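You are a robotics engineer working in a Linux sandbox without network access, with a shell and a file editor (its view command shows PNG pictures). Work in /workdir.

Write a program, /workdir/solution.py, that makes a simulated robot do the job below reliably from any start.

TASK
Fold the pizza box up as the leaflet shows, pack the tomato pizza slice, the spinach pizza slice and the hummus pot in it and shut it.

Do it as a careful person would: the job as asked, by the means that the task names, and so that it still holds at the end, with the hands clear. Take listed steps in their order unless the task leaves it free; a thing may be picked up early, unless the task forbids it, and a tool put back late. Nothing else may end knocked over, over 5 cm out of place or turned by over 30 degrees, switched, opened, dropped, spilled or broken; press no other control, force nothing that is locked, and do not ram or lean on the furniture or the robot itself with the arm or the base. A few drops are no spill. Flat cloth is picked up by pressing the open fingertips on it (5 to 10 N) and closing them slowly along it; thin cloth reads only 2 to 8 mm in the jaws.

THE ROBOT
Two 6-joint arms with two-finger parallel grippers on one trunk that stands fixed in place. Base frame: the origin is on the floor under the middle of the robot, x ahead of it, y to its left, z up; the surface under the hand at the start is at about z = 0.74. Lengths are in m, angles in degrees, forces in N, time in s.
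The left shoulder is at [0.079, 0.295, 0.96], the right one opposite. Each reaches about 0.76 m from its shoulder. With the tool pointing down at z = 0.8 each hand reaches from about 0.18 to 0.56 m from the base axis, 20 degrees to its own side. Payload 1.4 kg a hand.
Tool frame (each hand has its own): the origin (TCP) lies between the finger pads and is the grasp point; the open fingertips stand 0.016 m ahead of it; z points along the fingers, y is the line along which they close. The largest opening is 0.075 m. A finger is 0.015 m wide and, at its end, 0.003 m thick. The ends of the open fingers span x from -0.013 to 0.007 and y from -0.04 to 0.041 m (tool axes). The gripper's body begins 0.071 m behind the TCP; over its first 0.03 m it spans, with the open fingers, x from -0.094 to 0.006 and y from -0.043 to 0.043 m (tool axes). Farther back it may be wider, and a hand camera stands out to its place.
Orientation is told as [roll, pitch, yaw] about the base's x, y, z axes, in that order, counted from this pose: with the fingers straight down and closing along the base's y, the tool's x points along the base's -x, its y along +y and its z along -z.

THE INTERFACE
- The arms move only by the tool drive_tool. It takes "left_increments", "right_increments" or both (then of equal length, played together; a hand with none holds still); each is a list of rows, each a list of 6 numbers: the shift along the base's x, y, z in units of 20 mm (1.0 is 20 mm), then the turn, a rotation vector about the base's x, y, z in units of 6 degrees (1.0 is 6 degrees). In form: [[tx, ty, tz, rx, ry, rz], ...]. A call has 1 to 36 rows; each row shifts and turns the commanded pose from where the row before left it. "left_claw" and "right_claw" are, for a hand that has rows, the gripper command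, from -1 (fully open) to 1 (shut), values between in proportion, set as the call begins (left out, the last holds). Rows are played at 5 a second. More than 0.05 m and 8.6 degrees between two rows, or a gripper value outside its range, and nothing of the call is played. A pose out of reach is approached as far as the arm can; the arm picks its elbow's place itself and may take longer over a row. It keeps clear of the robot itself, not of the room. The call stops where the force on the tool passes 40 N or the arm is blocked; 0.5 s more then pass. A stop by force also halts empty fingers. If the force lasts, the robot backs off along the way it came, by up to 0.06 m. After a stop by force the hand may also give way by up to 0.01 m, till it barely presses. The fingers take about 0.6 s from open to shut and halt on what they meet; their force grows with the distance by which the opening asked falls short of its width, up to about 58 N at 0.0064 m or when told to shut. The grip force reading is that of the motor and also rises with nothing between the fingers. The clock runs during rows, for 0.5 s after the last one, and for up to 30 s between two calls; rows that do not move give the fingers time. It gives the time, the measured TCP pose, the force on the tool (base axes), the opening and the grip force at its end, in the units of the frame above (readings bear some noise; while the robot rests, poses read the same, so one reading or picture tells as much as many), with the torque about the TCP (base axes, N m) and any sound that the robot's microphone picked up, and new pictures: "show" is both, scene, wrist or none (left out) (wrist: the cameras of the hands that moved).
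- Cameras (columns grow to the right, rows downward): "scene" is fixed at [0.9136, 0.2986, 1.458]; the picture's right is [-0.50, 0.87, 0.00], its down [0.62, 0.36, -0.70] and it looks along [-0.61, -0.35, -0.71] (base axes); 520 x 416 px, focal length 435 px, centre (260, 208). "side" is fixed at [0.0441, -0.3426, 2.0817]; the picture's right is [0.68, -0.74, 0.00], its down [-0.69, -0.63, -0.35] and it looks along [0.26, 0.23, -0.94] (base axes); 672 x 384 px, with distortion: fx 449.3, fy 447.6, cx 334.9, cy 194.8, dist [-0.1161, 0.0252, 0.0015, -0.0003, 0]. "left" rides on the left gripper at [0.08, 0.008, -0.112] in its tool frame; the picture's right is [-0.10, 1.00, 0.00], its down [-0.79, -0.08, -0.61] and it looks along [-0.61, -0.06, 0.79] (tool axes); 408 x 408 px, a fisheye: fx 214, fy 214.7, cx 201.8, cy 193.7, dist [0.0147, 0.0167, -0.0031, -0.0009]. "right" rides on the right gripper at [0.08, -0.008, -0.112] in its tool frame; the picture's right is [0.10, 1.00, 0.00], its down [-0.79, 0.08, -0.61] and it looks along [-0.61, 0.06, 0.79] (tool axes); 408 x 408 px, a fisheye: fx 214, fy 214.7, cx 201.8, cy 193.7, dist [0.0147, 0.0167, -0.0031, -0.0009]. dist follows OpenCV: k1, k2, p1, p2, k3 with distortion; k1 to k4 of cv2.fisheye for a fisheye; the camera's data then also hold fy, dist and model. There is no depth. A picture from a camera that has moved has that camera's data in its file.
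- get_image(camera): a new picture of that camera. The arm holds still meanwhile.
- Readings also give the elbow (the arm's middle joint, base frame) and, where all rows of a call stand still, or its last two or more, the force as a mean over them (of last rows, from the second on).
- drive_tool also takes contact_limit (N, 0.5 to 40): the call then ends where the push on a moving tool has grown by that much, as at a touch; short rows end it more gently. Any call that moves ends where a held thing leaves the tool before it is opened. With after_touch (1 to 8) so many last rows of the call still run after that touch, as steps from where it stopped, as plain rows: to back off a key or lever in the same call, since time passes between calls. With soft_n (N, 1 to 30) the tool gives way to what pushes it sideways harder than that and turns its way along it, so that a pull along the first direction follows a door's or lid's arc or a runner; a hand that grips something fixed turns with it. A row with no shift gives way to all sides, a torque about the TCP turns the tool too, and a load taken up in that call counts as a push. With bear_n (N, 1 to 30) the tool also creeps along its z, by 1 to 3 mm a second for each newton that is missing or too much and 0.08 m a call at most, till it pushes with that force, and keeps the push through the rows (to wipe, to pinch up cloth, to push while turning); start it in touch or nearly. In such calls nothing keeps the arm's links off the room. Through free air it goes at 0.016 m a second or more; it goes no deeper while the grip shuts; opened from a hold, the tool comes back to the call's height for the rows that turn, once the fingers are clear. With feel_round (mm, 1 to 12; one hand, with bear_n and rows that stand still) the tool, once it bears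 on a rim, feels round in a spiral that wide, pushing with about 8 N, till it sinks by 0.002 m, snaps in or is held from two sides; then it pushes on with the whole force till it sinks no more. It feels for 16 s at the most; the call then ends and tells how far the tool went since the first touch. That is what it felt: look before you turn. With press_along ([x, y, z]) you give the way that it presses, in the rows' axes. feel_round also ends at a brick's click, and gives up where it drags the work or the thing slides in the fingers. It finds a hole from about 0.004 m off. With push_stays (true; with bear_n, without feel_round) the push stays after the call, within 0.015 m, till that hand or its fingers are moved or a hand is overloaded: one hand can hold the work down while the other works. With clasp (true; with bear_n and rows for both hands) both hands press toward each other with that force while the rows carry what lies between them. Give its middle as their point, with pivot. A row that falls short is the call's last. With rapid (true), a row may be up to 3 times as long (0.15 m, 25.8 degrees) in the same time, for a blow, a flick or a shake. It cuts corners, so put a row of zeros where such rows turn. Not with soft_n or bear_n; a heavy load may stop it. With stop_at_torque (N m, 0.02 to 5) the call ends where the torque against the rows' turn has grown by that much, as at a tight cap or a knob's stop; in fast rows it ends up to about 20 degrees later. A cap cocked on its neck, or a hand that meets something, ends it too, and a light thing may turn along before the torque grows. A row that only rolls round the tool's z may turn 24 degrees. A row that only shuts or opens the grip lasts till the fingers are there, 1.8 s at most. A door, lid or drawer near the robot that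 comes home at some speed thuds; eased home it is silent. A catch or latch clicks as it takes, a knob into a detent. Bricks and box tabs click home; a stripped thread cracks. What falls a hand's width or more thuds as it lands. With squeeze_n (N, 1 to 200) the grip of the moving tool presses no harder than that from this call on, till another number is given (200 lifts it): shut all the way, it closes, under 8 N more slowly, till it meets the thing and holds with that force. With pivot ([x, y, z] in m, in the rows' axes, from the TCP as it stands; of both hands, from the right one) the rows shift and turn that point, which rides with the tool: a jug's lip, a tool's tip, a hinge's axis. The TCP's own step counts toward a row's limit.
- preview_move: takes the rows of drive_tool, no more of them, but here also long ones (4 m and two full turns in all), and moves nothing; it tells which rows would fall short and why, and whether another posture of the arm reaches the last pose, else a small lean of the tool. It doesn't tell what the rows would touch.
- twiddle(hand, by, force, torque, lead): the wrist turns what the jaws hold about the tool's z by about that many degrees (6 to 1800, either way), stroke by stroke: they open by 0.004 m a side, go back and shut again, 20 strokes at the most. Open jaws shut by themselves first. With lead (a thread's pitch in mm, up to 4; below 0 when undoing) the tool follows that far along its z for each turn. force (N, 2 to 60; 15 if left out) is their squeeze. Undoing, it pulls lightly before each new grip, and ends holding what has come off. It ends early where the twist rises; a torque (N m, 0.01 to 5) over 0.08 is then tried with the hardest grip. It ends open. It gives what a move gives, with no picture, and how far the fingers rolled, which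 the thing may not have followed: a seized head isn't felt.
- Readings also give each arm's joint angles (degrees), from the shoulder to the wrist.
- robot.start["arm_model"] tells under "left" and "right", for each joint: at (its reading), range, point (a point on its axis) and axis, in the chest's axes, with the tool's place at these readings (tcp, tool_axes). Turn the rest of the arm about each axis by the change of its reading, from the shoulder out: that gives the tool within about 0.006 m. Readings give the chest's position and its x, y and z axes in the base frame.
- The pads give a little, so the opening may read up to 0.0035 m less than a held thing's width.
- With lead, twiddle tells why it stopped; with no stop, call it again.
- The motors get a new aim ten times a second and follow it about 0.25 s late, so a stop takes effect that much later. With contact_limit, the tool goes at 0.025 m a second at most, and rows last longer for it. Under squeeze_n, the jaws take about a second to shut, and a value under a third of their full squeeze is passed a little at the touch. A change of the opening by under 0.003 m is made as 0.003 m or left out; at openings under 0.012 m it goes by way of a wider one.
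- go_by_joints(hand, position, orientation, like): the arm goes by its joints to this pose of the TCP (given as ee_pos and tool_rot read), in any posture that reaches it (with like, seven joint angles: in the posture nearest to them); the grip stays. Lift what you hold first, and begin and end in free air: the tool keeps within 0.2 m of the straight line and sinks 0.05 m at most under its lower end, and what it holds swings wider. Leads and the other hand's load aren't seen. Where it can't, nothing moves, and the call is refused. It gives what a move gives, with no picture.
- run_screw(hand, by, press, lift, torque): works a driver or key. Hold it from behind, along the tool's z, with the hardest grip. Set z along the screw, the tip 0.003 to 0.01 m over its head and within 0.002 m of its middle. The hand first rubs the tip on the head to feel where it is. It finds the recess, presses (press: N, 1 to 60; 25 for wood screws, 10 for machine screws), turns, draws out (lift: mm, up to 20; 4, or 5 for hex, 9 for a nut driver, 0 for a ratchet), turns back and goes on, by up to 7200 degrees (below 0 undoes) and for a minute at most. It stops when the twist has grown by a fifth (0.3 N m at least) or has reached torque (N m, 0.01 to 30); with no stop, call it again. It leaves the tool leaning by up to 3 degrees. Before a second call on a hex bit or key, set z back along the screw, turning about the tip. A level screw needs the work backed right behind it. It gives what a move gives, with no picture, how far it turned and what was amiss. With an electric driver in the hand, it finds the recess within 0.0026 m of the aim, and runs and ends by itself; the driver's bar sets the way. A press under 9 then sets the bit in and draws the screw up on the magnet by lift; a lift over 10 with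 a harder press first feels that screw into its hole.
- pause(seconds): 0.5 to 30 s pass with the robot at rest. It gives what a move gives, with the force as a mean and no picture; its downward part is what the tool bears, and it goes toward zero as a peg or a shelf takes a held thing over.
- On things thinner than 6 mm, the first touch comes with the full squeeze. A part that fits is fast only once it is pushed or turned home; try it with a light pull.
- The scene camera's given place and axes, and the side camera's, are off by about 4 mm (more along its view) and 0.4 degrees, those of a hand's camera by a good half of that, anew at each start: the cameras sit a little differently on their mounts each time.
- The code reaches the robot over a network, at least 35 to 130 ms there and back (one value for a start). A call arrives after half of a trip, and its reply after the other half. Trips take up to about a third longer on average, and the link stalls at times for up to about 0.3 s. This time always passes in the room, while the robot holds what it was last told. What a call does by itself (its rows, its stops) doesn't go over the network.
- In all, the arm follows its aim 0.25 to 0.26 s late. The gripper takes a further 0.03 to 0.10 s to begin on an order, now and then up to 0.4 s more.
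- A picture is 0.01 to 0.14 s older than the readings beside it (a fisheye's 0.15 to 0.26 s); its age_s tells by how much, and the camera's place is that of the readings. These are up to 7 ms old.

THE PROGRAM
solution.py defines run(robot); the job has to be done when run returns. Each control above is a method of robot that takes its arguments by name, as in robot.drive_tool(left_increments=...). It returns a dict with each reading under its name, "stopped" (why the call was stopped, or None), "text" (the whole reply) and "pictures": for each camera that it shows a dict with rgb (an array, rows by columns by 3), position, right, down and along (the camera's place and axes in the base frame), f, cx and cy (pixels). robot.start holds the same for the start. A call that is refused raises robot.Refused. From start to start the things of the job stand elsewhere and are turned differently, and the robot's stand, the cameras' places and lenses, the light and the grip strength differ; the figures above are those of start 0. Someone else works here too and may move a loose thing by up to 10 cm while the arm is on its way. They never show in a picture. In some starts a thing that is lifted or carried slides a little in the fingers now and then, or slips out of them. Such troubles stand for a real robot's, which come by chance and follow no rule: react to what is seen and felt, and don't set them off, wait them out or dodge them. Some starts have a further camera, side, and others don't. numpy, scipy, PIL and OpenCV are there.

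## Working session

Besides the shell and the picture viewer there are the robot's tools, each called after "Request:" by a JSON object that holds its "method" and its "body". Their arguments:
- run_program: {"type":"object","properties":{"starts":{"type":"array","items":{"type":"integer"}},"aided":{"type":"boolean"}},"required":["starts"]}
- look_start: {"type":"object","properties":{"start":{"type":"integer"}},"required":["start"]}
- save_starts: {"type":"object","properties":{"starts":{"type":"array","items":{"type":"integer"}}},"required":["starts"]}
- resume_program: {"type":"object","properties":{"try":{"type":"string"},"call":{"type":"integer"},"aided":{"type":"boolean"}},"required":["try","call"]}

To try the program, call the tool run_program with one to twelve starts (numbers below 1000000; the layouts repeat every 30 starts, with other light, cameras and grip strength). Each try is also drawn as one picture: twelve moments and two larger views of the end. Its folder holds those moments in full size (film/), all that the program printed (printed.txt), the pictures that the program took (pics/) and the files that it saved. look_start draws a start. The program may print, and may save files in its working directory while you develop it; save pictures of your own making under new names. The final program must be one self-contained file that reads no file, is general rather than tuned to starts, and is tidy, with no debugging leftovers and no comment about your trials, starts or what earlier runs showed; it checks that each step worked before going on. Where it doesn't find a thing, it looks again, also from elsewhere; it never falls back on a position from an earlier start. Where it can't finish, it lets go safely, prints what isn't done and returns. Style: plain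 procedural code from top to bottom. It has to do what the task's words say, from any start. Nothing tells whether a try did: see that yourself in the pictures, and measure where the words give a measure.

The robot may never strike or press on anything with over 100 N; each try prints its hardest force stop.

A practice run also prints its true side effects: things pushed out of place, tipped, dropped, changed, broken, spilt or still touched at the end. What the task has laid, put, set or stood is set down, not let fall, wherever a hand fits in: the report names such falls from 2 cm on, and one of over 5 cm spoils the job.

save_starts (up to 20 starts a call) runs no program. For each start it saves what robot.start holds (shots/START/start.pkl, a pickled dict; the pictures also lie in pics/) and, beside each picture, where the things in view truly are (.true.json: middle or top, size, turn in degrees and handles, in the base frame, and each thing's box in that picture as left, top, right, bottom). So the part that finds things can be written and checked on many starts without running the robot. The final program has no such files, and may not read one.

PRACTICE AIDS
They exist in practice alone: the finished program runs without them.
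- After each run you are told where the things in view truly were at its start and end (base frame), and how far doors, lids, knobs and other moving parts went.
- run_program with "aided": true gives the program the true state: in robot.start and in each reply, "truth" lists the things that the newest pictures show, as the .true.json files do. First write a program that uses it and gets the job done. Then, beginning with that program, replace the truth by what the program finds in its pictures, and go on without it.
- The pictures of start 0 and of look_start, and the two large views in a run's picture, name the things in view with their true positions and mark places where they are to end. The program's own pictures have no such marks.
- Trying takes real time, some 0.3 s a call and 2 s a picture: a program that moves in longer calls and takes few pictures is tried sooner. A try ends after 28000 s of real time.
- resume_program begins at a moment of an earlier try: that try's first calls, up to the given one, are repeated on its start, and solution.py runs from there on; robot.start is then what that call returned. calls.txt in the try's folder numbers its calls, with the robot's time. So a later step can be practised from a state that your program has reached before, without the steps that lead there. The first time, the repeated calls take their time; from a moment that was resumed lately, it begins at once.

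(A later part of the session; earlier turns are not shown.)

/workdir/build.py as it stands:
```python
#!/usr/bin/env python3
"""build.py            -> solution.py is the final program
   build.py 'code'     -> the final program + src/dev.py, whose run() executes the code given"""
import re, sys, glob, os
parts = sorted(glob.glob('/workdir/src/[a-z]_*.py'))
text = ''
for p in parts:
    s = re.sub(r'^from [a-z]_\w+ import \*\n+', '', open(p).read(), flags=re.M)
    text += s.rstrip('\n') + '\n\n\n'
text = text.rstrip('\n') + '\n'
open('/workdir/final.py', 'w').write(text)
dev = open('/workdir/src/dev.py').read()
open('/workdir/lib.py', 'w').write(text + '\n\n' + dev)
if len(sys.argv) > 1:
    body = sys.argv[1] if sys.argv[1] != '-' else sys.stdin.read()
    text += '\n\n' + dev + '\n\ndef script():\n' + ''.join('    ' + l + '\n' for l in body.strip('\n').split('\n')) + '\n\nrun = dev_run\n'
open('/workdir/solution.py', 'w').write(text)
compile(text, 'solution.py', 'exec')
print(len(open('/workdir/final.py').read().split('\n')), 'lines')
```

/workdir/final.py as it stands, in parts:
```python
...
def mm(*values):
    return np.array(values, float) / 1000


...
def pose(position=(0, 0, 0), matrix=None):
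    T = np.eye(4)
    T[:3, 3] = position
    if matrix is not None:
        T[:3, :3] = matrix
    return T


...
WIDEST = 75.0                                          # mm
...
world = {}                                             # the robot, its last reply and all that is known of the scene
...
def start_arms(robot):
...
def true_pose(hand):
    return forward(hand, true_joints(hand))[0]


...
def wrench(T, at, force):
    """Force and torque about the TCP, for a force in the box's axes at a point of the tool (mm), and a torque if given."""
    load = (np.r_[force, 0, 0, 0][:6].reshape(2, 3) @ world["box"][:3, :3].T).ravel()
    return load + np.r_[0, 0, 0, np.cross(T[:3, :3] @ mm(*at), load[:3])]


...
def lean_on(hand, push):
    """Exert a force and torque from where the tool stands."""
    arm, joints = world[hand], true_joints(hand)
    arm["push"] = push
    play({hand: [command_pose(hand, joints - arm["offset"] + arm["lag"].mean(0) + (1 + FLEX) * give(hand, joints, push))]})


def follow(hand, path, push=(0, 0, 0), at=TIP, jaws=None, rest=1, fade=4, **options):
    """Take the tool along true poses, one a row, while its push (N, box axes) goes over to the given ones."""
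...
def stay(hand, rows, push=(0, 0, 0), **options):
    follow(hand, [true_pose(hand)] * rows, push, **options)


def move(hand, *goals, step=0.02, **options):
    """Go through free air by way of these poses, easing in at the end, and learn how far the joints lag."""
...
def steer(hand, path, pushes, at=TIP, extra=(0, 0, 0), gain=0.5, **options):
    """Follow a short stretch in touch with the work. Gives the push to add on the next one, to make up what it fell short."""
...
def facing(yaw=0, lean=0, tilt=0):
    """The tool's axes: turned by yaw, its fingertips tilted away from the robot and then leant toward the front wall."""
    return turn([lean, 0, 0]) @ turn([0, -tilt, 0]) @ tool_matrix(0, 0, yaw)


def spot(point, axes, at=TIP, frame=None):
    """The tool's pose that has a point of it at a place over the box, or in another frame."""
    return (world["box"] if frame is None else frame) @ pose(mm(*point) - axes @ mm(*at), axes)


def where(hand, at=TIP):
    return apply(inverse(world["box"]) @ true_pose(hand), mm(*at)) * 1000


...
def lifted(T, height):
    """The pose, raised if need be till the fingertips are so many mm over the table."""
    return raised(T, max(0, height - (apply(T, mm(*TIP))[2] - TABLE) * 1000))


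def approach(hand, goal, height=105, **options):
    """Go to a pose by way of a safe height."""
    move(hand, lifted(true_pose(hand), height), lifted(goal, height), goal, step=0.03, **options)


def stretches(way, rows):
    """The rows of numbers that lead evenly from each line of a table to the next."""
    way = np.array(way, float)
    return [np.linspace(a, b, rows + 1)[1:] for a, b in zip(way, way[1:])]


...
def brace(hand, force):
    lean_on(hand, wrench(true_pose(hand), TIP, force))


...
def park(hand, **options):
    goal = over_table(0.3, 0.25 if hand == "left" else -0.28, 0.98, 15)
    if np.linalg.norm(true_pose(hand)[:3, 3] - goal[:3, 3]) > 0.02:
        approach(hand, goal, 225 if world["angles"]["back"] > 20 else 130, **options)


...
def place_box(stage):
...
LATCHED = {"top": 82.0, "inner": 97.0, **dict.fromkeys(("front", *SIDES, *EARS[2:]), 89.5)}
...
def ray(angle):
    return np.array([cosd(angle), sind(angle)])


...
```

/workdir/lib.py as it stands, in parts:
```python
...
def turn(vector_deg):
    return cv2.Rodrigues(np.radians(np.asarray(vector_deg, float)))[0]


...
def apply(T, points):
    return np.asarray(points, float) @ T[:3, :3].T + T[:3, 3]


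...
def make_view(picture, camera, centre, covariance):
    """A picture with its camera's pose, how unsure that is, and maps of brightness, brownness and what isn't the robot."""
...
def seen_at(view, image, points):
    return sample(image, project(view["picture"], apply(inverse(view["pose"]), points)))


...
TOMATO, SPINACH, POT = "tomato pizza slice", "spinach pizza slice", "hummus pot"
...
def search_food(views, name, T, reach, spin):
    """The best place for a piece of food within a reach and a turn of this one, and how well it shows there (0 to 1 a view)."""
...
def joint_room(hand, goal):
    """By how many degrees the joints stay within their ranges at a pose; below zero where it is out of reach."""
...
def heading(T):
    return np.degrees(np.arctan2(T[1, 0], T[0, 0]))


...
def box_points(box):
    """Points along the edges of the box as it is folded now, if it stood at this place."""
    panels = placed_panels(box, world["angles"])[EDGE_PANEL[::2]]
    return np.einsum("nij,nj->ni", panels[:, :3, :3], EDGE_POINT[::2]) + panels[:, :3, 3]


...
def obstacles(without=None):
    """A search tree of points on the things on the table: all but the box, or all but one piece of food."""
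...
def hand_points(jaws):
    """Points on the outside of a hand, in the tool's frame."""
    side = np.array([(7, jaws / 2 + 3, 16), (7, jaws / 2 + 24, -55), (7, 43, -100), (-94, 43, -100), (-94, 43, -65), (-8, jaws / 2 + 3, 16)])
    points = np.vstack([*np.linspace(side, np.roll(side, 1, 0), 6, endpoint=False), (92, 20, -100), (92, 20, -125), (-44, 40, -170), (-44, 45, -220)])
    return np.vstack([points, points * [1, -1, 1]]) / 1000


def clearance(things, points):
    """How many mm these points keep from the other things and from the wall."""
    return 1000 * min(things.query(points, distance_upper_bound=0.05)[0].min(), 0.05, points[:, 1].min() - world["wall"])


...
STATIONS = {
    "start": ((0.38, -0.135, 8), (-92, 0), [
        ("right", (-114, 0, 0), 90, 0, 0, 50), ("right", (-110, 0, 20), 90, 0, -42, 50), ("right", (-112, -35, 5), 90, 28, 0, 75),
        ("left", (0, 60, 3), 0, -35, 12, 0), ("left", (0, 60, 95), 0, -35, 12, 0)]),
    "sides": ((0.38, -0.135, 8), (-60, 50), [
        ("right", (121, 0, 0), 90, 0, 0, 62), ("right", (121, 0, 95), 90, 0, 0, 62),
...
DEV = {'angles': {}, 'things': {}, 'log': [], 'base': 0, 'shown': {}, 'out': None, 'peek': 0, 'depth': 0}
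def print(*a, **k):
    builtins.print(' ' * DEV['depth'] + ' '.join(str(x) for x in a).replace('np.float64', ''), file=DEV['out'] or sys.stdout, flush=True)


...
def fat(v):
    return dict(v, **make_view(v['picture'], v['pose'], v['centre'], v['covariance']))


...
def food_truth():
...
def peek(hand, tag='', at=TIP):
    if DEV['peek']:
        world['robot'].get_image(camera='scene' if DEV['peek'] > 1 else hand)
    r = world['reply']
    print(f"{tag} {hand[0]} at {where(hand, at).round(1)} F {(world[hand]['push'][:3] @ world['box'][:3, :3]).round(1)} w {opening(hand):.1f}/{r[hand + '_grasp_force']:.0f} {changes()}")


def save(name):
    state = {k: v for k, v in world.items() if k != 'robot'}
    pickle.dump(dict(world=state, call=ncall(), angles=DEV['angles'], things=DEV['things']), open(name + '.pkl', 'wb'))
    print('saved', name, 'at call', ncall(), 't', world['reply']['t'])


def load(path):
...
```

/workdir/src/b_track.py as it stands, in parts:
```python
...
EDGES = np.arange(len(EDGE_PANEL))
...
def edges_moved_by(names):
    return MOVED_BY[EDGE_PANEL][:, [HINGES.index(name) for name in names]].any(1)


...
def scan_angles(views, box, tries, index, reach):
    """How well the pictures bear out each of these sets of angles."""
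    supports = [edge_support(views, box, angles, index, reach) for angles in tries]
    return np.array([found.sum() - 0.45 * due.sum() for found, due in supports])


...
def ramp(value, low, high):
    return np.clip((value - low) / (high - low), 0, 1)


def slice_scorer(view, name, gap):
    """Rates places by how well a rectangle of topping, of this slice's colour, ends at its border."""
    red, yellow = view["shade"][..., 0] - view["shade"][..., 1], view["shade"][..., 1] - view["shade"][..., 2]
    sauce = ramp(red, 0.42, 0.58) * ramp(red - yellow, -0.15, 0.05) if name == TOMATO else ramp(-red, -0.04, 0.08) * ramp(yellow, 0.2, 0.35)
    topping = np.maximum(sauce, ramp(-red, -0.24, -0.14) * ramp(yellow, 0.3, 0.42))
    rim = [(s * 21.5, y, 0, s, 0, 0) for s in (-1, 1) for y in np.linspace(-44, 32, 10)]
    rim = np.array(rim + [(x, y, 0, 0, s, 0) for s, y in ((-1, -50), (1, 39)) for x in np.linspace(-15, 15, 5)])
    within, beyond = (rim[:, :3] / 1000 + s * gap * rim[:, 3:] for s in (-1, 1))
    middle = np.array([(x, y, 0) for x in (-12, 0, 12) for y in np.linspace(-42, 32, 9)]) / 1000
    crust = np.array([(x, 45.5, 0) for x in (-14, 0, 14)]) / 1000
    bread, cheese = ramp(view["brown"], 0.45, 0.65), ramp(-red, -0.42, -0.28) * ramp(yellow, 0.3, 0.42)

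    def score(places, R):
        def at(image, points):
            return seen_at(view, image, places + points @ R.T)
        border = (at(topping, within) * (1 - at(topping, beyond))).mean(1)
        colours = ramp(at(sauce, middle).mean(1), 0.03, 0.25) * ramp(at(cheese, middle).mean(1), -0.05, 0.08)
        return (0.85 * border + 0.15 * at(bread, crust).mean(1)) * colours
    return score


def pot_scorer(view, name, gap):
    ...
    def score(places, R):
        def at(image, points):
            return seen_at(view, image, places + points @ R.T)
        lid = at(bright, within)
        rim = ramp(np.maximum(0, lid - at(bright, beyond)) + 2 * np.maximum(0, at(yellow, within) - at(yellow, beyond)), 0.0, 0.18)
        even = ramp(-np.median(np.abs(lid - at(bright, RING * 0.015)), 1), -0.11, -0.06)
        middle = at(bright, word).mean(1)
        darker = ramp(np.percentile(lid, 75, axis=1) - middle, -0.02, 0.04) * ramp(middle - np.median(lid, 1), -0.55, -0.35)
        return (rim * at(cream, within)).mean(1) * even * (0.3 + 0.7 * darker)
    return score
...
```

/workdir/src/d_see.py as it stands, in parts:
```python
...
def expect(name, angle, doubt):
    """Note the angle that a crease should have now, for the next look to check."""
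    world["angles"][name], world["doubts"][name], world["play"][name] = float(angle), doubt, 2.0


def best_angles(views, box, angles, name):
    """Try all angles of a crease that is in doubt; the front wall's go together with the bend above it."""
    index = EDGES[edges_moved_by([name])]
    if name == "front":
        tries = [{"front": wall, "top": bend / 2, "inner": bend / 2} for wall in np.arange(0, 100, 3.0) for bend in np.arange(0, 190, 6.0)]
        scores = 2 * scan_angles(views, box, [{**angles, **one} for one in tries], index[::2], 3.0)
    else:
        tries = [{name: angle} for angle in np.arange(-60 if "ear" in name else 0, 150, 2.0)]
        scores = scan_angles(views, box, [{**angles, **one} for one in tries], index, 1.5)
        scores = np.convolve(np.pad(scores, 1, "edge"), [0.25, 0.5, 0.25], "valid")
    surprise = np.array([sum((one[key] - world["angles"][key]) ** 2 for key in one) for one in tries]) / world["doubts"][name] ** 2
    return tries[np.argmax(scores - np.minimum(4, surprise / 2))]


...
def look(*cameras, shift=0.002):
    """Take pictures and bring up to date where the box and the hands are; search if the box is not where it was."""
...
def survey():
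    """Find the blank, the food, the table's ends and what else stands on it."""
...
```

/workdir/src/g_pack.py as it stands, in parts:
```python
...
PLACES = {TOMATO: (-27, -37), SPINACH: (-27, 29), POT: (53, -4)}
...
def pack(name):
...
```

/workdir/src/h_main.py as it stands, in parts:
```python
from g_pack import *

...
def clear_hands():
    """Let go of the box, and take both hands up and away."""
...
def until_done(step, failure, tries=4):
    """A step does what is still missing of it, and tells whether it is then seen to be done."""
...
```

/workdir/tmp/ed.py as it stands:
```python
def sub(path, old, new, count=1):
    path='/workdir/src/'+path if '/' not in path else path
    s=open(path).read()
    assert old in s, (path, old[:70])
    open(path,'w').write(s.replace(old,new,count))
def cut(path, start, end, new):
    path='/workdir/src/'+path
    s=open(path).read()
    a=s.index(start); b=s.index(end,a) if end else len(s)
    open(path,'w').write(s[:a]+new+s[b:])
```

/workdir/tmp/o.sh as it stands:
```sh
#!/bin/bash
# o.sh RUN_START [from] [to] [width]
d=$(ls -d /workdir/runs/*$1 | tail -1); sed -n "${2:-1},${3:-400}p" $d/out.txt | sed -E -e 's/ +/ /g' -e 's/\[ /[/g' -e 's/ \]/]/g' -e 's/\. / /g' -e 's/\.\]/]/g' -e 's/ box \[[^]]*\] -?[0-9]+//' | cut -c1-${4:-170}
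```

View /workdir/tmp/m.png

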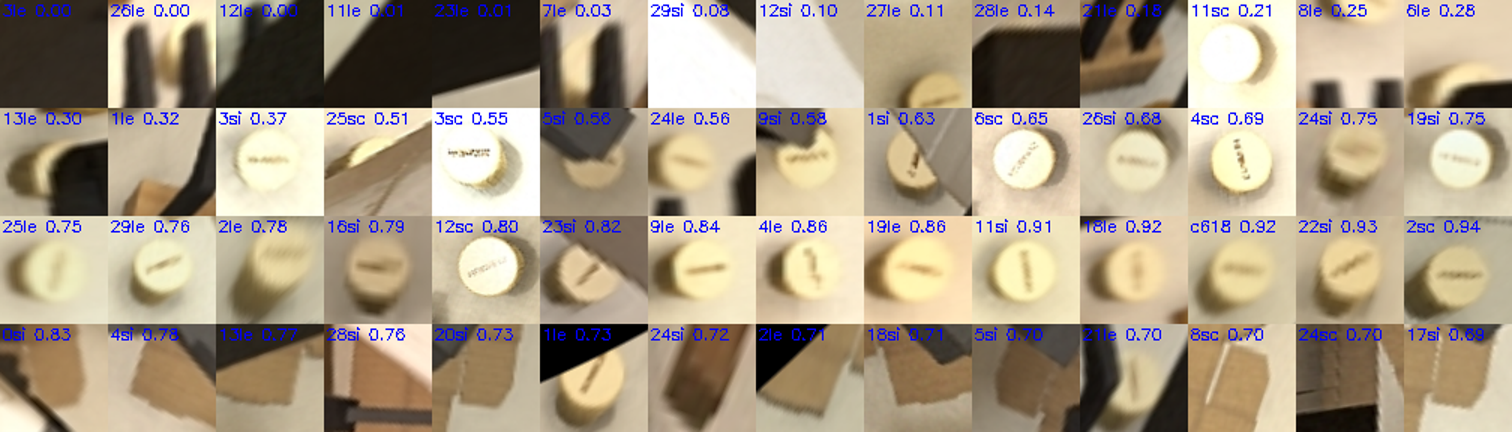

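```bash
cd /workdir && cat > tmp/t.py <<'EOF'
import sys; sys.path.insert(0,'/workdir/tmp')
from ed import *
sub('b_track.py','''        rim = ramp(np.maximum(0, lid - at(bright, beyond)) + 2 * np.maximum(0, at(yellow, within) - at(yellow, beyond)), 0.0, 0.18)
''','''        step = lid - at(bright, beyond)
        rim = ramp(np.maximum(0, step) + 2 * np.maximum(0, at(yellow, within) - at(yellow, beyond)), 0.01, 0.18) * ramp(step, -0.26, -0.12)
''')
EOF
python3 tmp/t.py; ./build.py; python3 tmp/pot.py
```

```text
1890 lines
true [0.0, 0.0, 0.05, 0.08, 0.23, 0.31, 0.47, 0.56, 0.68, 0.74, 0.76, 0.82, 0.85, 0.91, 0.93, 0.94, 0.96, 0.97, 0.99, 1.0, 1.0, 1.0, 1.0, 1.0, 1.0, 1.0, 1.0, 1.0, 1.0, 1.0, 1.0, 1.0]
false [0.73, 0.7, 0.68, 0.64, 0.64, 0.63, 0.61, 0.59, 0.59, 0.58, 0.57, 0.57, 0.57, 0.56, 0.55, 0.55, 0.55, 0.54, 0.54, 0.54]
wrong 11 close [('c610', 1.0), ('c616', 0.93), ('c618', 0.92), ('c622', 1.0), ('c624', 0.9)]
```

```bash
cd /workdir && ls -d runs/06[2-6]*; cat runs/065*/out.txt | sed -E -e 's/ +/ /g' -e 's/\[ /[/g' -e 's/ \]/]/g' -e 's/\. / /g' -e 's/\.\]/]/g' | cut -c1-230 | tail -42; grep -n "def .*wing" -A22 old/src1/d_fold.py | head -60
```

```text
runs/062_start28
runs/063_start28
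runs/064_start28
runs/065_start28
runs/066_start0
runs/066_start1
runs/066_start2
look left 85 / 106 corr [4 -1 -0.1] tips [[2.6, 111.2, 51.7], [2.6, 111.2, 51.7]] {'ns': 89, 'nfe': 90, 'front': 89, 'top': 91, 'nbe': 85, 'back': 40, 'inner': 88, 'fs': 89, 'fbe': 85, 'ffe': 90, 'fw': 98, 'lid': 3, 'nw': 104, 'fl
holding [-1.4 87.4 34.7] {'back': 39} [0.381, -0.047] -172.0 w 0.0 g 43.2 F [0.4, 0.5, 1.6]
look right 99 / 127 corr [1.4 -1.5 -3.7] tips [[1.9, -274.3, 202.3], [1.9, -274.3, 202.3]] {} [0.381, -0.047, 0.741] -172.0 0 F [-9.4, 2.7, -2.7] g 43.3
[-214 131 33 0 0 0] [0.8 -213 131] [0.8 -214.7 129.9] {'back': 45} [0.383, -0.053] -172.0 w 0.0 g 43.1 F [-0.7, -0.9, -3.0]
[-166 164 38 0 0 0] [-0.5 -164.9 162.9] [-0.5 -166.5 161.7] {'nbe': 87, 'back': 59, 'lid': 5} [0.383, -0.052] -172.0 w 0.0 g 43.3 F [8.4, -2.7, 0.0]
[-122 181 40 0 0 0] [0.7 -121.9 178.9] [0.7 -123.5 177.7] {'nbe': 88, 'back': 72, 'lid': 7} [0.383, -0.052] -172.0 1 w 0.0 g 43.0 F [8.5, -1.8, -0.5]
[-115 116 42 0 1 -0] [-1.6 -115.8 114.5] [-1.6 -117.3 113.1] {'back': 70, 'fbe': 88} [0.384, -0.052] -172.0 w 0.0 g 43.0 F [-1.1, -0.7, 3.2]
[-111 117 45 75 1 0] [0.5 -111.2 118] [0.6 -165.8 63.7] {'back': 72} [0.384, -0.051] -171.0 1 w 74.8 g 0.0 F [-8.1, 2.2, 1.4]
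[-66 119 46 75 2 -1] [-1 -65.6 116.1] [-1.1 -119.4 61] {'nbe': 90, 'back': 90, 'fbe': 90, 'lid': 15} [0.385, -0.052] -172.0 1 w 74.8 g 0.0 F [7.8, -3.0, -2.3]
[-48 112 46 75 2 -1] [-0.2 -50.3 108.8] [-0.2 -104.2 53.7] {'lid': 29} [0.385, -0.052] -172.0 5 w 74.8 g 0.1 F [2.2, -5.0, 2.8]
[-33 101 44 75 1 -2] [-0.3 -39.4 93.9] [-0.4 -96.1 41.7] {'lid': 45} [0.384, -0.047] -172.0 2 w 74.8 g 0.0 F [1.9, -3.8, 2.1]
[-24 91 42 75 1 -2] [0.2 -31 85.3] [0.4 -89.7 35.4] {'lid': 56} [0.384, -0.045] -172.0 w 74.8 g 0.0 F [-0.3, -3.3, 3.9]
saved lowered at call 754
rear L [-2.5 88 34] [-0 -0.8 -0] R [1.3 -22.2 89.4] [1.5 -79.3 37.8] {'lid': 58} [0.384, -0.045] -172.0 w 0.0 g 42.8 F [-0.6, 2.8, 4.1]
left off L [-0.4 124.4 71.5] [0 0 0] R [-0.7 -19 92.5] [-0.5 -75 39.6] {'lid': 55} [0.382, -0.041] -172.0 w 0.0 g 42.8 F [-1.1, 0.1, -4.3]
19 L [-0.2 124.3 71.8] [0 0 0] R [0.1 -8 75.9] [0.2 -75.4 38.6] {'lid': 72} [0.382, -0.038] -172.0 w 0.0 g 43.1 F [0.4, 0.6, -4.0]
look left 5 / 9 corr [0 0 0] tips [[-2.6, 117.5, 71.0], [-2.6, 117.5, 71.0]] {} [0.382, -0.038, 0.741] -172.0 0 F [0.4, 0.6, -4.0] g 43.1
saved ready at call 766
[103 68 19 0 0] e 6.6 L [-2.7 107.3 63.7] [0 0 0] R [0.9 -10.5 76.5] [1.5 -78.1 39.7] {'lid': 71, 'flap': 50} [0.384, -0.031] -171.0 w 0.0 g 42.6 F [-5.7, 3.6, 1.7]
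[92 68 19 1.5 0] e 14.1 L [-2.8 103.9 60.1] [0 -1.5 0] R [0.8 -10.4 76.8] [1.5 -78 39.9] {'flap': 58} [0.384, -0.031] -171.0 w 0.0 g 43.2 F [-6.4, 7.2, -0.3]
[82 70 19 3 0.3] e -0.2 L [-4 86.9 64.4] [-0 -4.4 0] R [-0.3 -3.1 84.7] [-0.2 -68.8 44.6] {'lid': 63, 'flap': 100} [0.382, -0.021] -171.0 w 0.0 g 43.3 F [-6.3, 7.9, -1.3]
[74 72 19 4.5 0.6] e -7.1 L [-3.8 75.4 68.6] [-0 -5.9 0] R [-0.8 0.3 86.9] [-0.7 -64.7 45.6] {'lid': 60, 'flap': 120} [0.381, -0.016] -171.0 w 0.0 g 42.7 F [-8.1, 12.0, -0.9]
[68 73 19 5.5 0.7] e -1.2 L [-4.2 74.3 68.8] [-0 -6.2 0] R [-0.4 -0.7 87] [-0.4 -65.7 45.8] {'back': 89, 'lid': 61} [0.381, -0.016] -171.0 w 0.0 g 42.9 F [-8.7, 13.4, -0.1]
[68 73 19 5.5 0.7] e -1.3 L [-3.5 74.2 69.5] [-0 -6.1 0] R [-0.4 -0.7 87.1] [-0.4 -65.7 45.9] {} [0.381, -0.016] -171.0 w 0.0 g 43.1 F [-4.2, 11.4, -1.6]
[69 64 15.5 5.5 0.7] e 0.7 L [-3.8 74.1 63] [-0 -5.9 0] R [-0.3 -2.3 84.6] [-0.6 -69.8 47.5] {'back': 85, 'lid': 68, 'flap': 118} [0.381, -0.016] -171.0 w 0.0 g 42.5 F [-0.5, 6.9, 3.5]
[70 57 12.5 5.5 0.7] e 3.2 L [-4.1 77.8 54.7] [-0 -6 0] R [0 -1 81.2] [-0.4 -70.4 47.9] {'lid': 71, 'flap': 114} [0.381, -0.016] -171.0 w 0.0 g 43.2 F [-1.9, 8.1, 4.3]
[70 57 9 4 1.5] e 0.9 L [-3.5 77.1 55] [-0 -4.8 0] R [1.6 1.5 82.2] [1.4 -69.4 52] {} [0.382, -0.017] -170.0 w 0.0 g 43.0 F [-3.0, 8.5, -1.3]
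[85 62 8 0 2] e 1.4 L [-4.5 90.4 60] [0 0 0] R [1.8 -0.4 67.2] [1.4 -73.1 41.9] {'back': 87, 'lid': 84, 'flap': 92} [0.382, -0.023] -170.0 w 0.0 g 43.2 F [4.7, -3.5, -2.3]
saved tucked at call 796
press 5 L [-0.2 110.2 112.4] [0 0 0] R [1.2 -1.6 57.1] [1.5 -75.8 36.4] {'lid': 92, 'flap': 87} [0.382, -0.025] -170.0 w 0.0 g 42.5 F [0.1, -1.6, -3.4]
press 7 L [0.3 110.2 112.6] [0 0 0] R [1.2 -1.3 53.7] [1.6 -76.4 36.7] {'back': 88, 'lid': 95, 'flap': 85} [0.382, -0.026] -170.0 w 0.0 g 43.6 F [-0.6, -1.7, -4.3]
press 8 L [0.6 110.1 112.9] [0 0 0] R [1.4 -1.3 53.6] [1.6 -76.9 39] {} [0.382, -0.026] -170.0 w 0.0 g 43.6 F [0.7, -0.9, -3.0]
off L [0.9 109.9 113.6] [0 0 0] R [-0.2 -4 140.6] [-0 -79.8 127.2] {} [0.382, -0.026] -170.0 w 0.0 g 43.3 F [0.2, -1.5, -3.4]
later L [0.9 109.9 113.6] [0 0 0] R [-0.2 -4 140.6] [-0 -79.8 127.2] {} [0.382, -0.026] -170.0 w 0.0 g 43.3 F [0.2, -1.5, -3.4]
```

```bash
cd /workdir && git mv 2>/dev/null; mv src/h_main.py src/i_main.py && cat > src/h_shut.py <<'EOF'
from g_pack import *


# ---------------------------------------------------------------- shutting the lid

def lid_point(back, lid, out):
    """Where (v, z) a point of the lid's outer face is, so many mm from its crease."""
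    return np.array([-81.5, 1.3]) + 49.3 * ray(180 - back) + out * ray(180 - back - lid) + 1.3 * ray(270 - back - lid)


def flap_edge(lid, flap):
    return lid_point(90, lid, 153.4) + 40.3 * ray(90 - lid - flap)


def on_lid(v, z, lean, jaws=WIDEST):
    """The right hand with its forward fingertip at a place over the box's middle."""
    return spot((0, v, z), facing(0, lean), (0, jaws / 2 + 2, 16))


def astride_lid(lid):
    """One fingertip on the lid, the other behind the back wall."""
    return on_lid(*lid_point(90, lid, 78), 100 - lid)


def before_box(v, z, lean):
    return spot((0, v, z), facing(0, -lean, 8), (0, -2, 16))


def lower_lid():
    """With the left hand against the front wall, push the back wall up from behind and the lid over."""
    back, lid = world["angles"]["back"], world["angles"]["lid"]
    approach("left", before_box(115, 60, 33), jaws=0, squeeze_n=200)
    look("left")
    move("left", before_box(92, 38, 33), before_box(84, 38, 33), step=0.006)
    way = [(-246, 87, 26, 0, 0, 0), (-214, 131, 33, 0, 0.3, 0.3), (-166, 164, 38, 0, 0.4, 0.2), (-122, 181, 40, 0, 0.5, 0.1)]
    if back + lid > 62:
        way = [(*lid_point(back, lid, 110) - (25, 0), 42, 0, 0, 0)]
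    way += [(*lid_point(70, lid + 5, 70), 42, 0, 0.8, -0.5), (*lid_point(72, lid + 5, 70), 45, WIDEST, 1, 0)]
    way += [(*lid_point(90, angle, 70), lean, WIDEST, *2.3 * ray(-angle - 14))
            for angle, lean in ((14, 46), (30, 46), (45, 44), (56, 42)) if angle > min(lid + 8, 50)]
    way += [(*lid_point(90, angle, 78), 100 - angle, WIDEST, 0.8, -2) for angle in (60, 68)]
    approach("right", on_lid(way[0][0] - 26, 205, 15, 0), 225, jaws=0, squeeze_n=200)
    look("right")
    move("right", on_lid(way[0][0] - 19, way[0][1] + 40, way[0][2] - 6, 0), on_lid(*way[0][:4]))
    for name, angle in (("back", 90), ("lid", 68)):
        expect(name, angle, 30)
    for rows in stretches(way, 6):
        brace("left", (0, -0.3 - 0.5 * rows[-1, 4], 0))
        follow("right", [on_lid(*row[:4]) for row in rows], np.c_[np.zeros(6), rows[:, 4:]], (0, rows[-1, 3] / 2, 16), jaws=rows[-1, 3])
        peek("right", f"{rows[-1].round()}", (0, rows[-1, 3] / 2 + 2, 16))
    stay("left", 3)
    move("left", before_box(105, 40, 33), before_box(135, 75, 15), step=0.01)
    look("left", shift=0.008)


def tuck():
    """Bend the flap in with the left hand while the right one, holding against that, presses the lid down."""
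    finger, start = (0, WIDEST / 2 + 2, 16), min(world["angles"]["flap"], 80)
    way = [(68, flap, 16) for flap in np.linspace(start, 112, 8)] + [(68, 112, 14), (71, 110, 10), (74, 107, 2), (77, 105, -6), (80, 102, -13)]
    move("left", before_box(*flap_edge(68, start) + (8, -16), 10), step=0.01)
    left = right = np.zeros(3)
    hooked = where("right", finger)[1] - lid_point(90, 68, 78)[0]
    for rows in stretches(way, 3):
        lid, flap, lap = rows[-1]
        force = 4.4 * ramp(flap, start - 5, start + 54)
        slid = where("right", finger)[1] - lid_point(90, rows[0, 0], 78)[0] - hooked
        places = [flap_edge(a, b) - c * ray(a + b - 90) + (slid, 0) for a, b, c in rows]
        left = steer("left", [before_box(*place, 10) for place in places], [(0, -force, 0)] * 3, (0, -2, 16), left * [1, 1, 0.5], 0.35)
        push = (0, force - left[1] - 0.8, -2.2 - force * (0.3 + 0.6 * (lid > 72)))
        right = steer("right", [pose(hooked / 1000 * world["box"][:3, 1]) @ astride_lid(a) for a in rows[:, 0]], [push] * 3, finger, right * [1, 0.5, 1], 0.35)
        peek("left", f"{rows[-1].round()} want {places[-1]}", (0, -2, 16))
        peek("right", f"  want {lid_point(90, lid, 78)}", finger)
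    for share in (0.6, 0.3, 0):
        brace("left", (0, -share * force, 0))
        lean_on("right", wrench(true_pose("right"), finger, (0, share * force, -4)))
    move("left", before_box(110, 75, 10), before_box(125, 120, 10), step=0.01)
    peek("right", "left off", finger)
    for lid, press in ((85, 5), (88, 6), (90, 7)):
        follow("right", [astride_lid(lid)] * 4, (0, 0.5, -press), finger)
        peek("right", f"press {press}", finger)
    stay("right", 4)
    move("right", pose(mm(0, -8, 4) @ world["box"][:3, :3].T) @ true_pose("right"), lifted(true_pose("right"), 150), step=0.01)
    for name in ("back", "lid", "flap"):
        expect(name, 90, 15)


def is_shut():
    return world["angles"]["back"] > 82 and world["angles"]["back"] + world["angles"]["lid"] > 175 and world["angles"]["flap"] > 75


def shut_lid():
    if not is_shut():
        place_box("shut")
        lower_lid()
        tuck()
        park("right")
        move("left", spot((-40, 110, 150), facing(0, -15, 10)), jaws=WIDEST)
        look("left", "right", shift=0.01)
    return is_shut()
EOF
cat > tmp/t.py <<'EOF'
import sys; sys.path.insert(0,'/workdir/tmp')
from ed import *
sub('i_main.py','from g_pack','from h_shut')
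sub('b_track.py','return (rim * at(cream, within)).mean(1) * even * (0.3 + 0.7 * darker)','return ((rim * at(cream, within)).mean(1) * even * (0.3 + 0.7 * darker)) ** 1.6')
cut('d_see.py','def best_angles(','    else:\n        tries = [{name: angle}','''def best_angles(views, box, angles, name):
    """Try all angles of a crease that is in doubt; those of the front and back walls go together with the bend above."""
    index = EDGES[edges_moved_by([name])]
    if name in ("front", "back"):
        tries = [{"front": wall, "top": bend / 2, "inner": bend / 2} if name == "front" else {"back": wall, "lid": bend / 2}
                 for wall in np.arange(0, 100, 3.0) for bend in np.arange(0, 196, 6.0)]
        scores = 2 * scan_angles(views, box, [{**angles, **one} for one in tries], index[::2], 3.0)
''')
s=open('/workdir/src/i_main.py').read()
s+='''

def run(robot):
    start_arms(robot)
    try:
        survey()
        until_done(raise_near_side, "the near side wall is not up")
        until_done(raise_far_side, "the far side wall is not up")
        until_done(fold_ears, "the ears are not folded in")
        until_done(fold_front, "the front wall is not rolled over and latched")
        until_done(raise_lid_parts, "the lid's wings and flap are not up")
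        until_done(stand_back, "the back wall is not up")
        for name in PLACES:
            until_done(lambda: pack(name), f"the {name} is not packed", 6)
        until_done(shut_lid, "the lid is not shut")
    except (NotDone, Halted, robot.Refused) as trouble:
        print("Not done:", trouble)
    clear_hands()
'''
open('/workdir/src/i_main.py','w').write(s)
EOF
python3 tmp/t.py; ./build.py - <<'EOF'
load('079_start14/02_stand_back')
world["angles"].update(LATCHED)
world["play"].update(dict.fromkeys(LATCHED, 0.05))
for name in PLACES:
    until_done(lambda: pack(name), name, 2)
    print(food_truth())
DEV['peek'] = 2
shut_lid()
print(food_truth())
EOF
```

```text
2007 lines
```

Request:
{"method": "resume_program", "body": {"try": "079_start14", "call": 497, "aided": true}}

```text
start 14: the program ran to its end; ended at 1112 s after 77 calls; force stops 0; side effects: none; picture: runs/081_start14/film.png
truly, at the start (base frame, m): pizza box middle [0.429, -0.143, 0.741], turned 141.0 degrees; tomato pizza slice middle [0.331, 0.203, 0.748], turned 167.0 degrees; pizza box inside top [0.428, -0.145, 0.743], turned 141.0 degrees; spinach pizza slice middle [0.458, 0.129, 0.748], turned -101.0 degrees; hummus pot middle [0.589, 0.051, 0.75], turned 6.0 degrees; pizza box right back ear middle [0.272, -0.153, 0.741], turned to 0.0 degrees (shut 90.0, open 0.0); pan support middle [0.409, 0.244, 0.781], turned 90.0 degrees; pizza box back wall middle [0.363, -0.226, 0.741], turned to -0.0 degrees (shut 90.0, open 0.0); pizza box right front ear middle [0.406, 0.013, 0.741], turned to -0.0 degrees (shut 90.0, open 0.0); pizza box right lid wing middle [0.215, -0.241, 0.741], turned to 0.0 degrees (shut 90.0, open 0.0); pizza box right side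 middle [0.338, -0.071, 0.741], turned to 0.0 degrees (shut 90.0, open 0.0); pan support middle [0.453, 0.244, 0.781], turned 90.0 degrees; pizza box lid middle [0.299, -0.305, 0.741], turned to 0.0 degrees (shut 90.0, open 0.0); pan support middle [0.497, 0.244, 0.781], turned 90.0 degrees; drying block middle [0.475, 0.258, 0.752], turned -90.0 degrees; pizza box left back ear middle [0.453, -0.298, 0.741], turned to 0.0 degrees (shut 90.0, open 0.0)
truly, at the end (base frame, m): pizza box middle [0.391, -0.051, 0.741], turned -176.0 degrees; tomato pizza slice middle [0.367, -0.092, 0.751], turned -86.0 degrees; pizza box inside top [0.391, -0.053, 0.743], turned -176.0 degrees; spinach pizza slice middle [0.458, 0.129, 0.748], turned -101.0 degrees; hummus pot middle [0.589, 0.051, 0.75], turned 6.0 degrees; pizza box wall top middle [0.385, 0.027, 0.791], turned to 82.1 degrees (shut 90.0, open 0.0); pizza box right side middle [0.299, -0.058, 0.766], turned to 89.5 degrees (shut 90.0, open 0.0); pizza box inner wall middle [0.386, 0.023, 0.767], turned to 97.0 degrees (shut 90.0, open 0.0); pizza box front wall middle [0.385, 0.03, 0.766], turned to 89.5 degrees (shut 90.0, open 0.0); pizza box right back ear middle [0.332, -0.136, 0.766], turned to 84.9 degrees (shut 90.0, open 0.0); pizza box right front ear middle [0.323, 0.023, 0.766], turned to 89.6 degrees (shut 90.0, open 0.0); pizza box left side middle [0.482, -0.045, 0.766], turned to 88.8 degrees (shut 90.0, open 0.0); pizza box lid flap middle [0.407, -0.302, 0.876], turned to 46.3 degrees (shut 90.0, open 0.0); pizza box back wall middle [0.397, -0.153, 0.756], turned to 35.0 degrees (shut 90.0, open 0.0); pizza box left back ear middle [0.46, -0.128, 0.767], turned to 83.9 degrees (shut 90.0, open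 0.0); pizza box right lid wing middle [0.315, -0.234, 0.83], turned to 88.5 degrees (shut 90.0, open 0.0)
truly, parts that move: pizza box right back ear turns from 90 (shut) to 0 (open) degrees: 0 at the start, 0 to 85.5 on the way, 84.9 at the end; pizza box back wall turns from 90 (shut) to 0 (open) degrees: -0 at the start, -0 to 39.1 on the way, 35 at the end; pizza box right front ear turns from 90 (shut) to 0 (open) degrees: -0 at the start, -0 to 89.6 on the way, 89.6 at the end; pizza box right lid wing turns from 90 (shut) to 0 (open) degrees: 0 at the start, 0 to 88.5 on the way, 88.5 at the end; pizza box right side turns from 90 (shut) to 0 (open) degrees: 0 at the start, 0 to 89.6 on the way, 89.5 at the end; pizza box lid turns from 90 (shut) to 0 (open) degrees: 0 at the start, -0.6 to 0.1 on the way, -0.6 at the end; pizza box left back ear turns from 90 (shut) to 0 (open) degrees: 0 at the start, 0 to 84.5 on the way, 83.9 at the end; pizza box wall top turns from 90 (shut) to 0 (open) degrees: 82.1 at the start, 82.1 to 82.1 on the way, 82.1 at the end
```

```bash
cd /workdir && tmp/o.sh _start14 1 60; python3 - <<'EOF'
import glob
from PIL import Image
fs=sorted(glob.glob('/workdir/runs/081_start14/pics/*left.png'))
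pick=fs[3:11]
W=Image.new('RGB',(408*4,408*2))
for k,f in enumerate(pick): W.paste(Image.open(f),(408*(k%4),408*(k//4)))
W.save('/workdir/tmp/m.png'); print([f[-13:-9] for f in pick])
EOF
```

```text
> pack tomato pizza slice
 > fetch tomato pizza slice
 grip tomato pizza slice 15.4 [328.8 207.5] -103 7
 > pick tomato pizza slice 7
 down 1.0 l at [-34 264.8 2] F [0 0 -1.5] w 66.1/0 
 shut [1 2.8 6] l at [-34 264.2 1.4] F [0 0 0] w 42.3/5 
 > put tomato pizza slice 7
 look#0 left 0.87 corr [-1 -1 -4] err [-4 6] -0.6 
 in hand [-5.3 3 16] 0.72 1.0 [-27 -33]
 set 2.4 l at [-21.1 -36.7 6] F [0 0 -1.5] w 42.0/3 
 look#1 left 0.80 corr [-2 1 3] err [-4 2] -0.3 {lid: 0} 
 tomato pizza slice rim [-73.7 -57.3] [31.4 -6.9]
saved 01_pack_tomato_pizza_slice at call 526 t 1011.5
> pack tomato pizza slice
 station pack 0.380 -0.050 2 cost 17, here 43
 > carry_box 
 look#2 right 0.90 corr [4 -2 2] err [-8 4] -0.6 
 look#3 right 0.94 corr [-1 0 -1] err [-7 2] -0.9 
 > fetch tomato pizza slice
 grip tomato pizza slice 5.0 [369.2 -85.6] 6 7
 > pick tomato pizza slice 7
 down 5.7 l at [-27 -35.1 9.3] F [0 0 -1.5] w 65.8/0 {back: 36}
 shut [6.5 -1.3 6] l at [-26.8 -36.3 4.3] F [0 0 0] w 42.9/2 
 > put tomato pizza slice 7
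 look#4 left 0.86 corr [0 -0 0] err [-4 4] -1.7 
 in hand [6.3 3 16] 0.65 6.5 [-27 -33]
 set 0.8 l at [-31.6 -35.7 4.5] F [0 0 -1.5] w 40.0/5 
 look#5 left 0.81 corr [-1 2 5] err [-5 0] -1.4 
 tomato pizza slice rim [-87.3 -58.4] [17.3 -9.1]
saved 02_pack_tomato_pizza_slice at call 574 t 1112.1
Traceback (most recent call last):
 File "solution.py", line 2218, in dev_run
 script()
 ~~~~~~^^
 File "solution.py", line 2232, in script
 until_done(lambda: pack(name), name, 2)
 ~~~~~~~~~~^^^^^^^^^^^^^^^^^^^^^^^^^^^^^
 File "solution.py", line 1988, in until_done
 raise NotDone(failure)
<run_path>.NotDone: tomato pizza slice

end: call 574 t 1112.1 real 90 s cpu 22 s
['/567', '/584', '/603', '/609', '/614', '/617', '/633']
```

View /workdir/tmp/m.png

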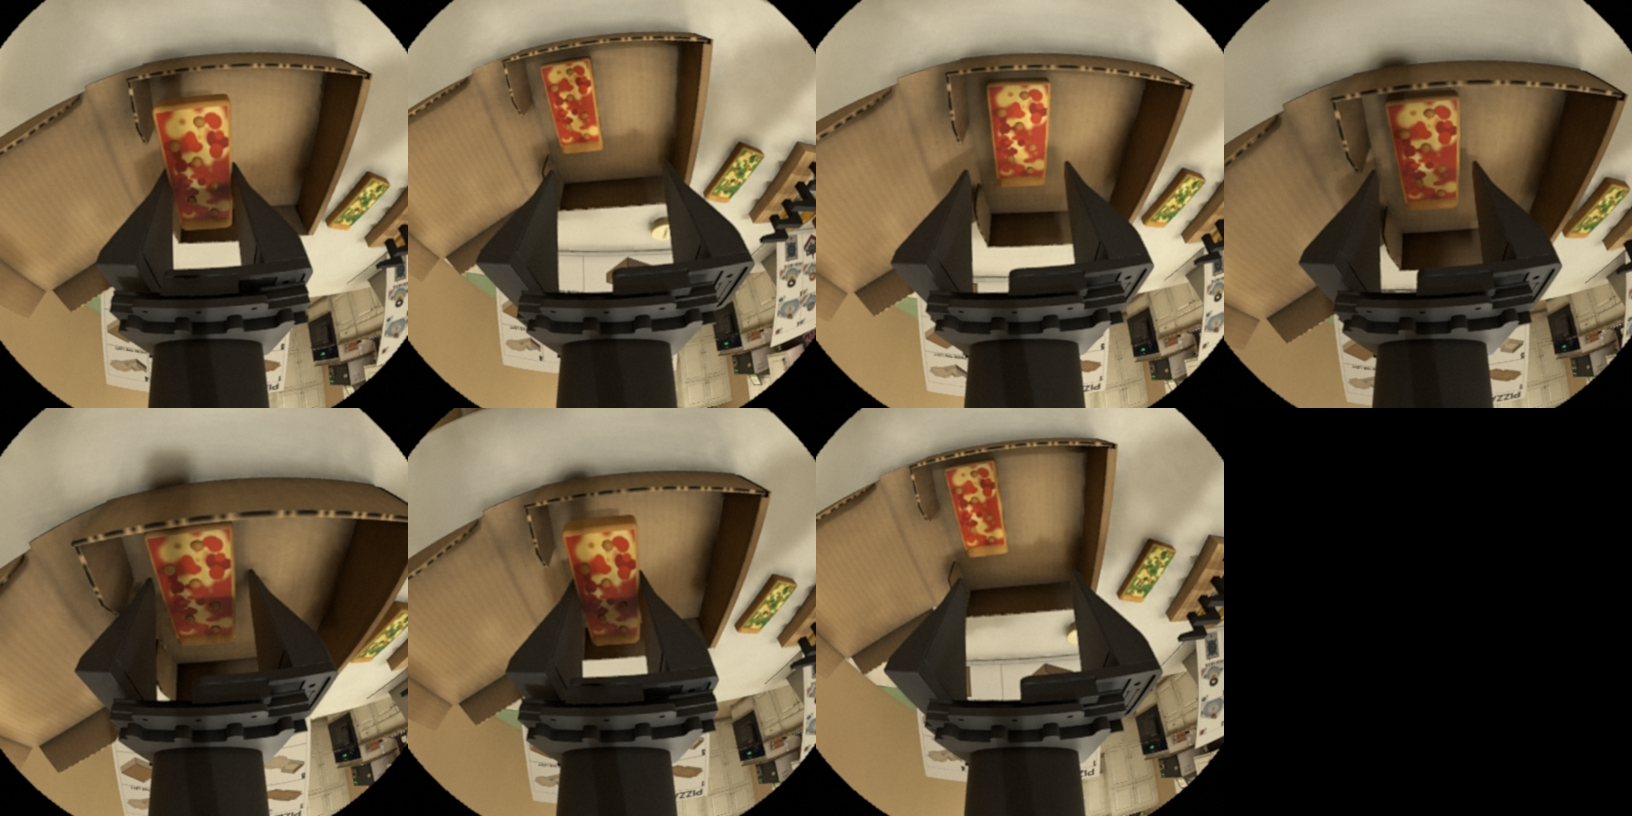

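```bash
cd /workdir && cat > tmp/sl.py <<'EOF'
import sys; sys.path.insert(0,'/workdir')
from lib import *
import glob
from PIL import Image
def dataset(first=True):
    out=[]
    if first:
        for s,(V,tr) in pickle.load(open('/workdir/tmp/views.pkl','rb')).items():
            for c,v in V.items():
                if c in('left','scene'):
                    w=make_view(v['picture'],v['pose'],v['centre'],v['covariance'])
                    for n in (TOMATO,SPINACH): out.append((f'{s}{c[:2]}',n,w,tr[n]))
    for f in sorted(glob.glob('/workdir/runs/*/food.pkl')):
        for k,l in enumerate(pickle.load(open(f,'rb'))):
            if l['name']!=POT and l['true']: out.append((f"{f.split('/')[-2]}#{k}",l['name'],fat(l['views'][0]),l['true']))
    return out
def G(t): return pose([*t['centre'][:2],t['foot_top_z'][1]],turn([0,0,t['yaw']]))
if __name__=='__main__':
    D=dataset(); flips=[]; n_ok=0
    for tag,n,v,t in D:
        T,sc=search_food([v],n,G(t),0.016,180)
        if sc>0.55:
            n_ok+=1
            if abs((heading(T)-t['yaw']+180)%360-180)>20: flips.append((tag,round(float(sc),2)))
    print(n_ok,len(D),'flips',flips)
EOF
python3 tmp/sl.py; python3 - <<'EOF'
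import sys; sys.path.insert(0,'/workdir/tmp')
from sl import *
np.set_printoptions(precision=2)
D=dataset(False); ims=[]
for tag,n,v,t in D:
    T,sc=search_food([v],n,G(t),0.016,10)
    X,Y=np.meshgrid(np.arange(-.04,.04,.0006),np.arange(-.08,.08,.0006))
    P=apply(T,np.stack([X,Y,X*0],-1))
    b=(ramp(seen_at(v,v['brown'],P),0,1.2)*255).astype(np.uint8)
    ims.append(np.vstack([seen_at(v,v['picture']['rgb'],P),np.dstack([b]*3)]))
Image.fromarray(np.hstack(ims)).save('/workdir/tmp/m.png')
EOF
```

```text
102 128 flips [('1sc', 0.83), ('3le', 0.66), ('7sc', 0.6), ('8sc', 0.9), ('9le', 0.95), ('12sc', 0.73), ('12le', 0.58), ('18sc', 0.77), ('18le', 0.84), ('20le', 0.91), ('22le', 0.94), ('24le', 0.93), ('25sc', 0.61), ('25sc', 0.74), ('28le', 0.62), ('081_start14#5', 0.9), ('081_start14#7', 0.89)]
```

View /workdir/tmp/m.png

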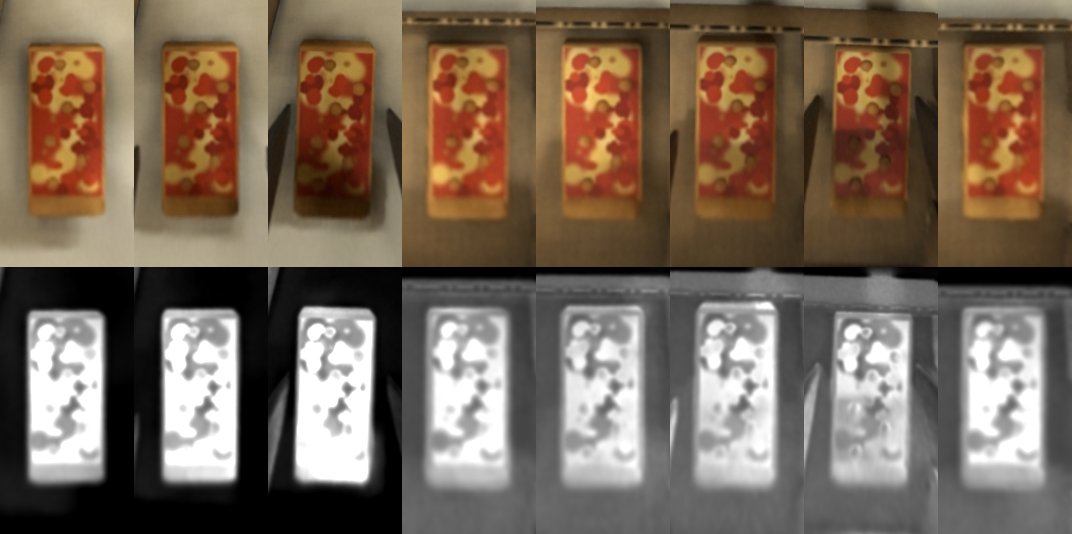

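```bash
cd /workdir && cat > tmp/t.py <<'EOF'
import sys; sys.path.insert(0,'/workdir/tmp')
from ed import *
sub('b_track.py','''    crust = np.array([(x, 45.5, 0) for x in (-14, 0, 14)]) / 1000
    bread, cheese = ramp(view["brown"], 0.45, 0.65), ramp(-red, -0.42, -0.28) * ramp(yellow, 0.3, 0.42)
''','''    ends = [np.array([(x / 1000, s * y, z) for x in (-14, 0, 14) for s in (-1, 1)])
            for y, z in ((0.052 - gap, 0), (0.052 + gap, 0), (0.052 + gap, -0.016))]
    cheese = ramp(-red, -0.42, -0.28) * ramp(yellow, 0.3, 0.42)
''')
sub('b_track.py','''        return (0.85 * border + 0.15 * at(bread, crust).mean(1)) * colours
''','''        on, *off = (at(view["brown"], points) for points in ends)
        return (0.72 * border + 0.28 * ramp(on - np.minimum(*off), 0.08, 0.28).mean(1)) * colours
''')
sub('b_track.py',"ends at its border.","and the bread under it end where they should.")
EOF
python3 tmp/t.py; ./build.py; python3 tmp/sl.py; python3 - <<'EOF'
import sys; sys.path.insert(0,'/workdir')
from lib import *
import lib
class R: pass
r=R(); r.start=None; world['robot']=r
s=pickle.load(open('runs/081_start14/01_pack_tomato_pizza_slice.pkl','rb')); world.update(s['world'])
box=world['box']; things=obstacles()
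print(box[:2,3]*1000,heading(box),clearance(things,box_points(box)))
for hand,point,yaw,lean,tilt,jaws in STATIONS['pack'][2]:
    T=spot(point,facing(yaw,lean,tilt),frame=box); P=apply(T,hand_points(jaws))
    print(point,clearance(things,P),joint_room(hand,T),P[P[:,2]<.88,0].min()*1000)
EOF
```

```text
2009 lines
105 128 flips [('2le', 0.64), ('7sc', 0.57), ('12sc', 0.76), ('23le', 0.59), ('24le', 0.96), ('081_start14#7', 0.84)]
[385.9 -50.9] 7.733314194258232 17.901907853865037
(-27, -37, 5) 1.463692456318951 43.056341168760895 226.21821814064853
(-27, -37, 75) 50.0 1.6874308844937786 350.69270019635945
(53, -4, 5) 8.693016372664992 40.27726445333198 297.7203759256518
(53, -4, 75) 50.0 34.39203193846893 397.7789822866034
```

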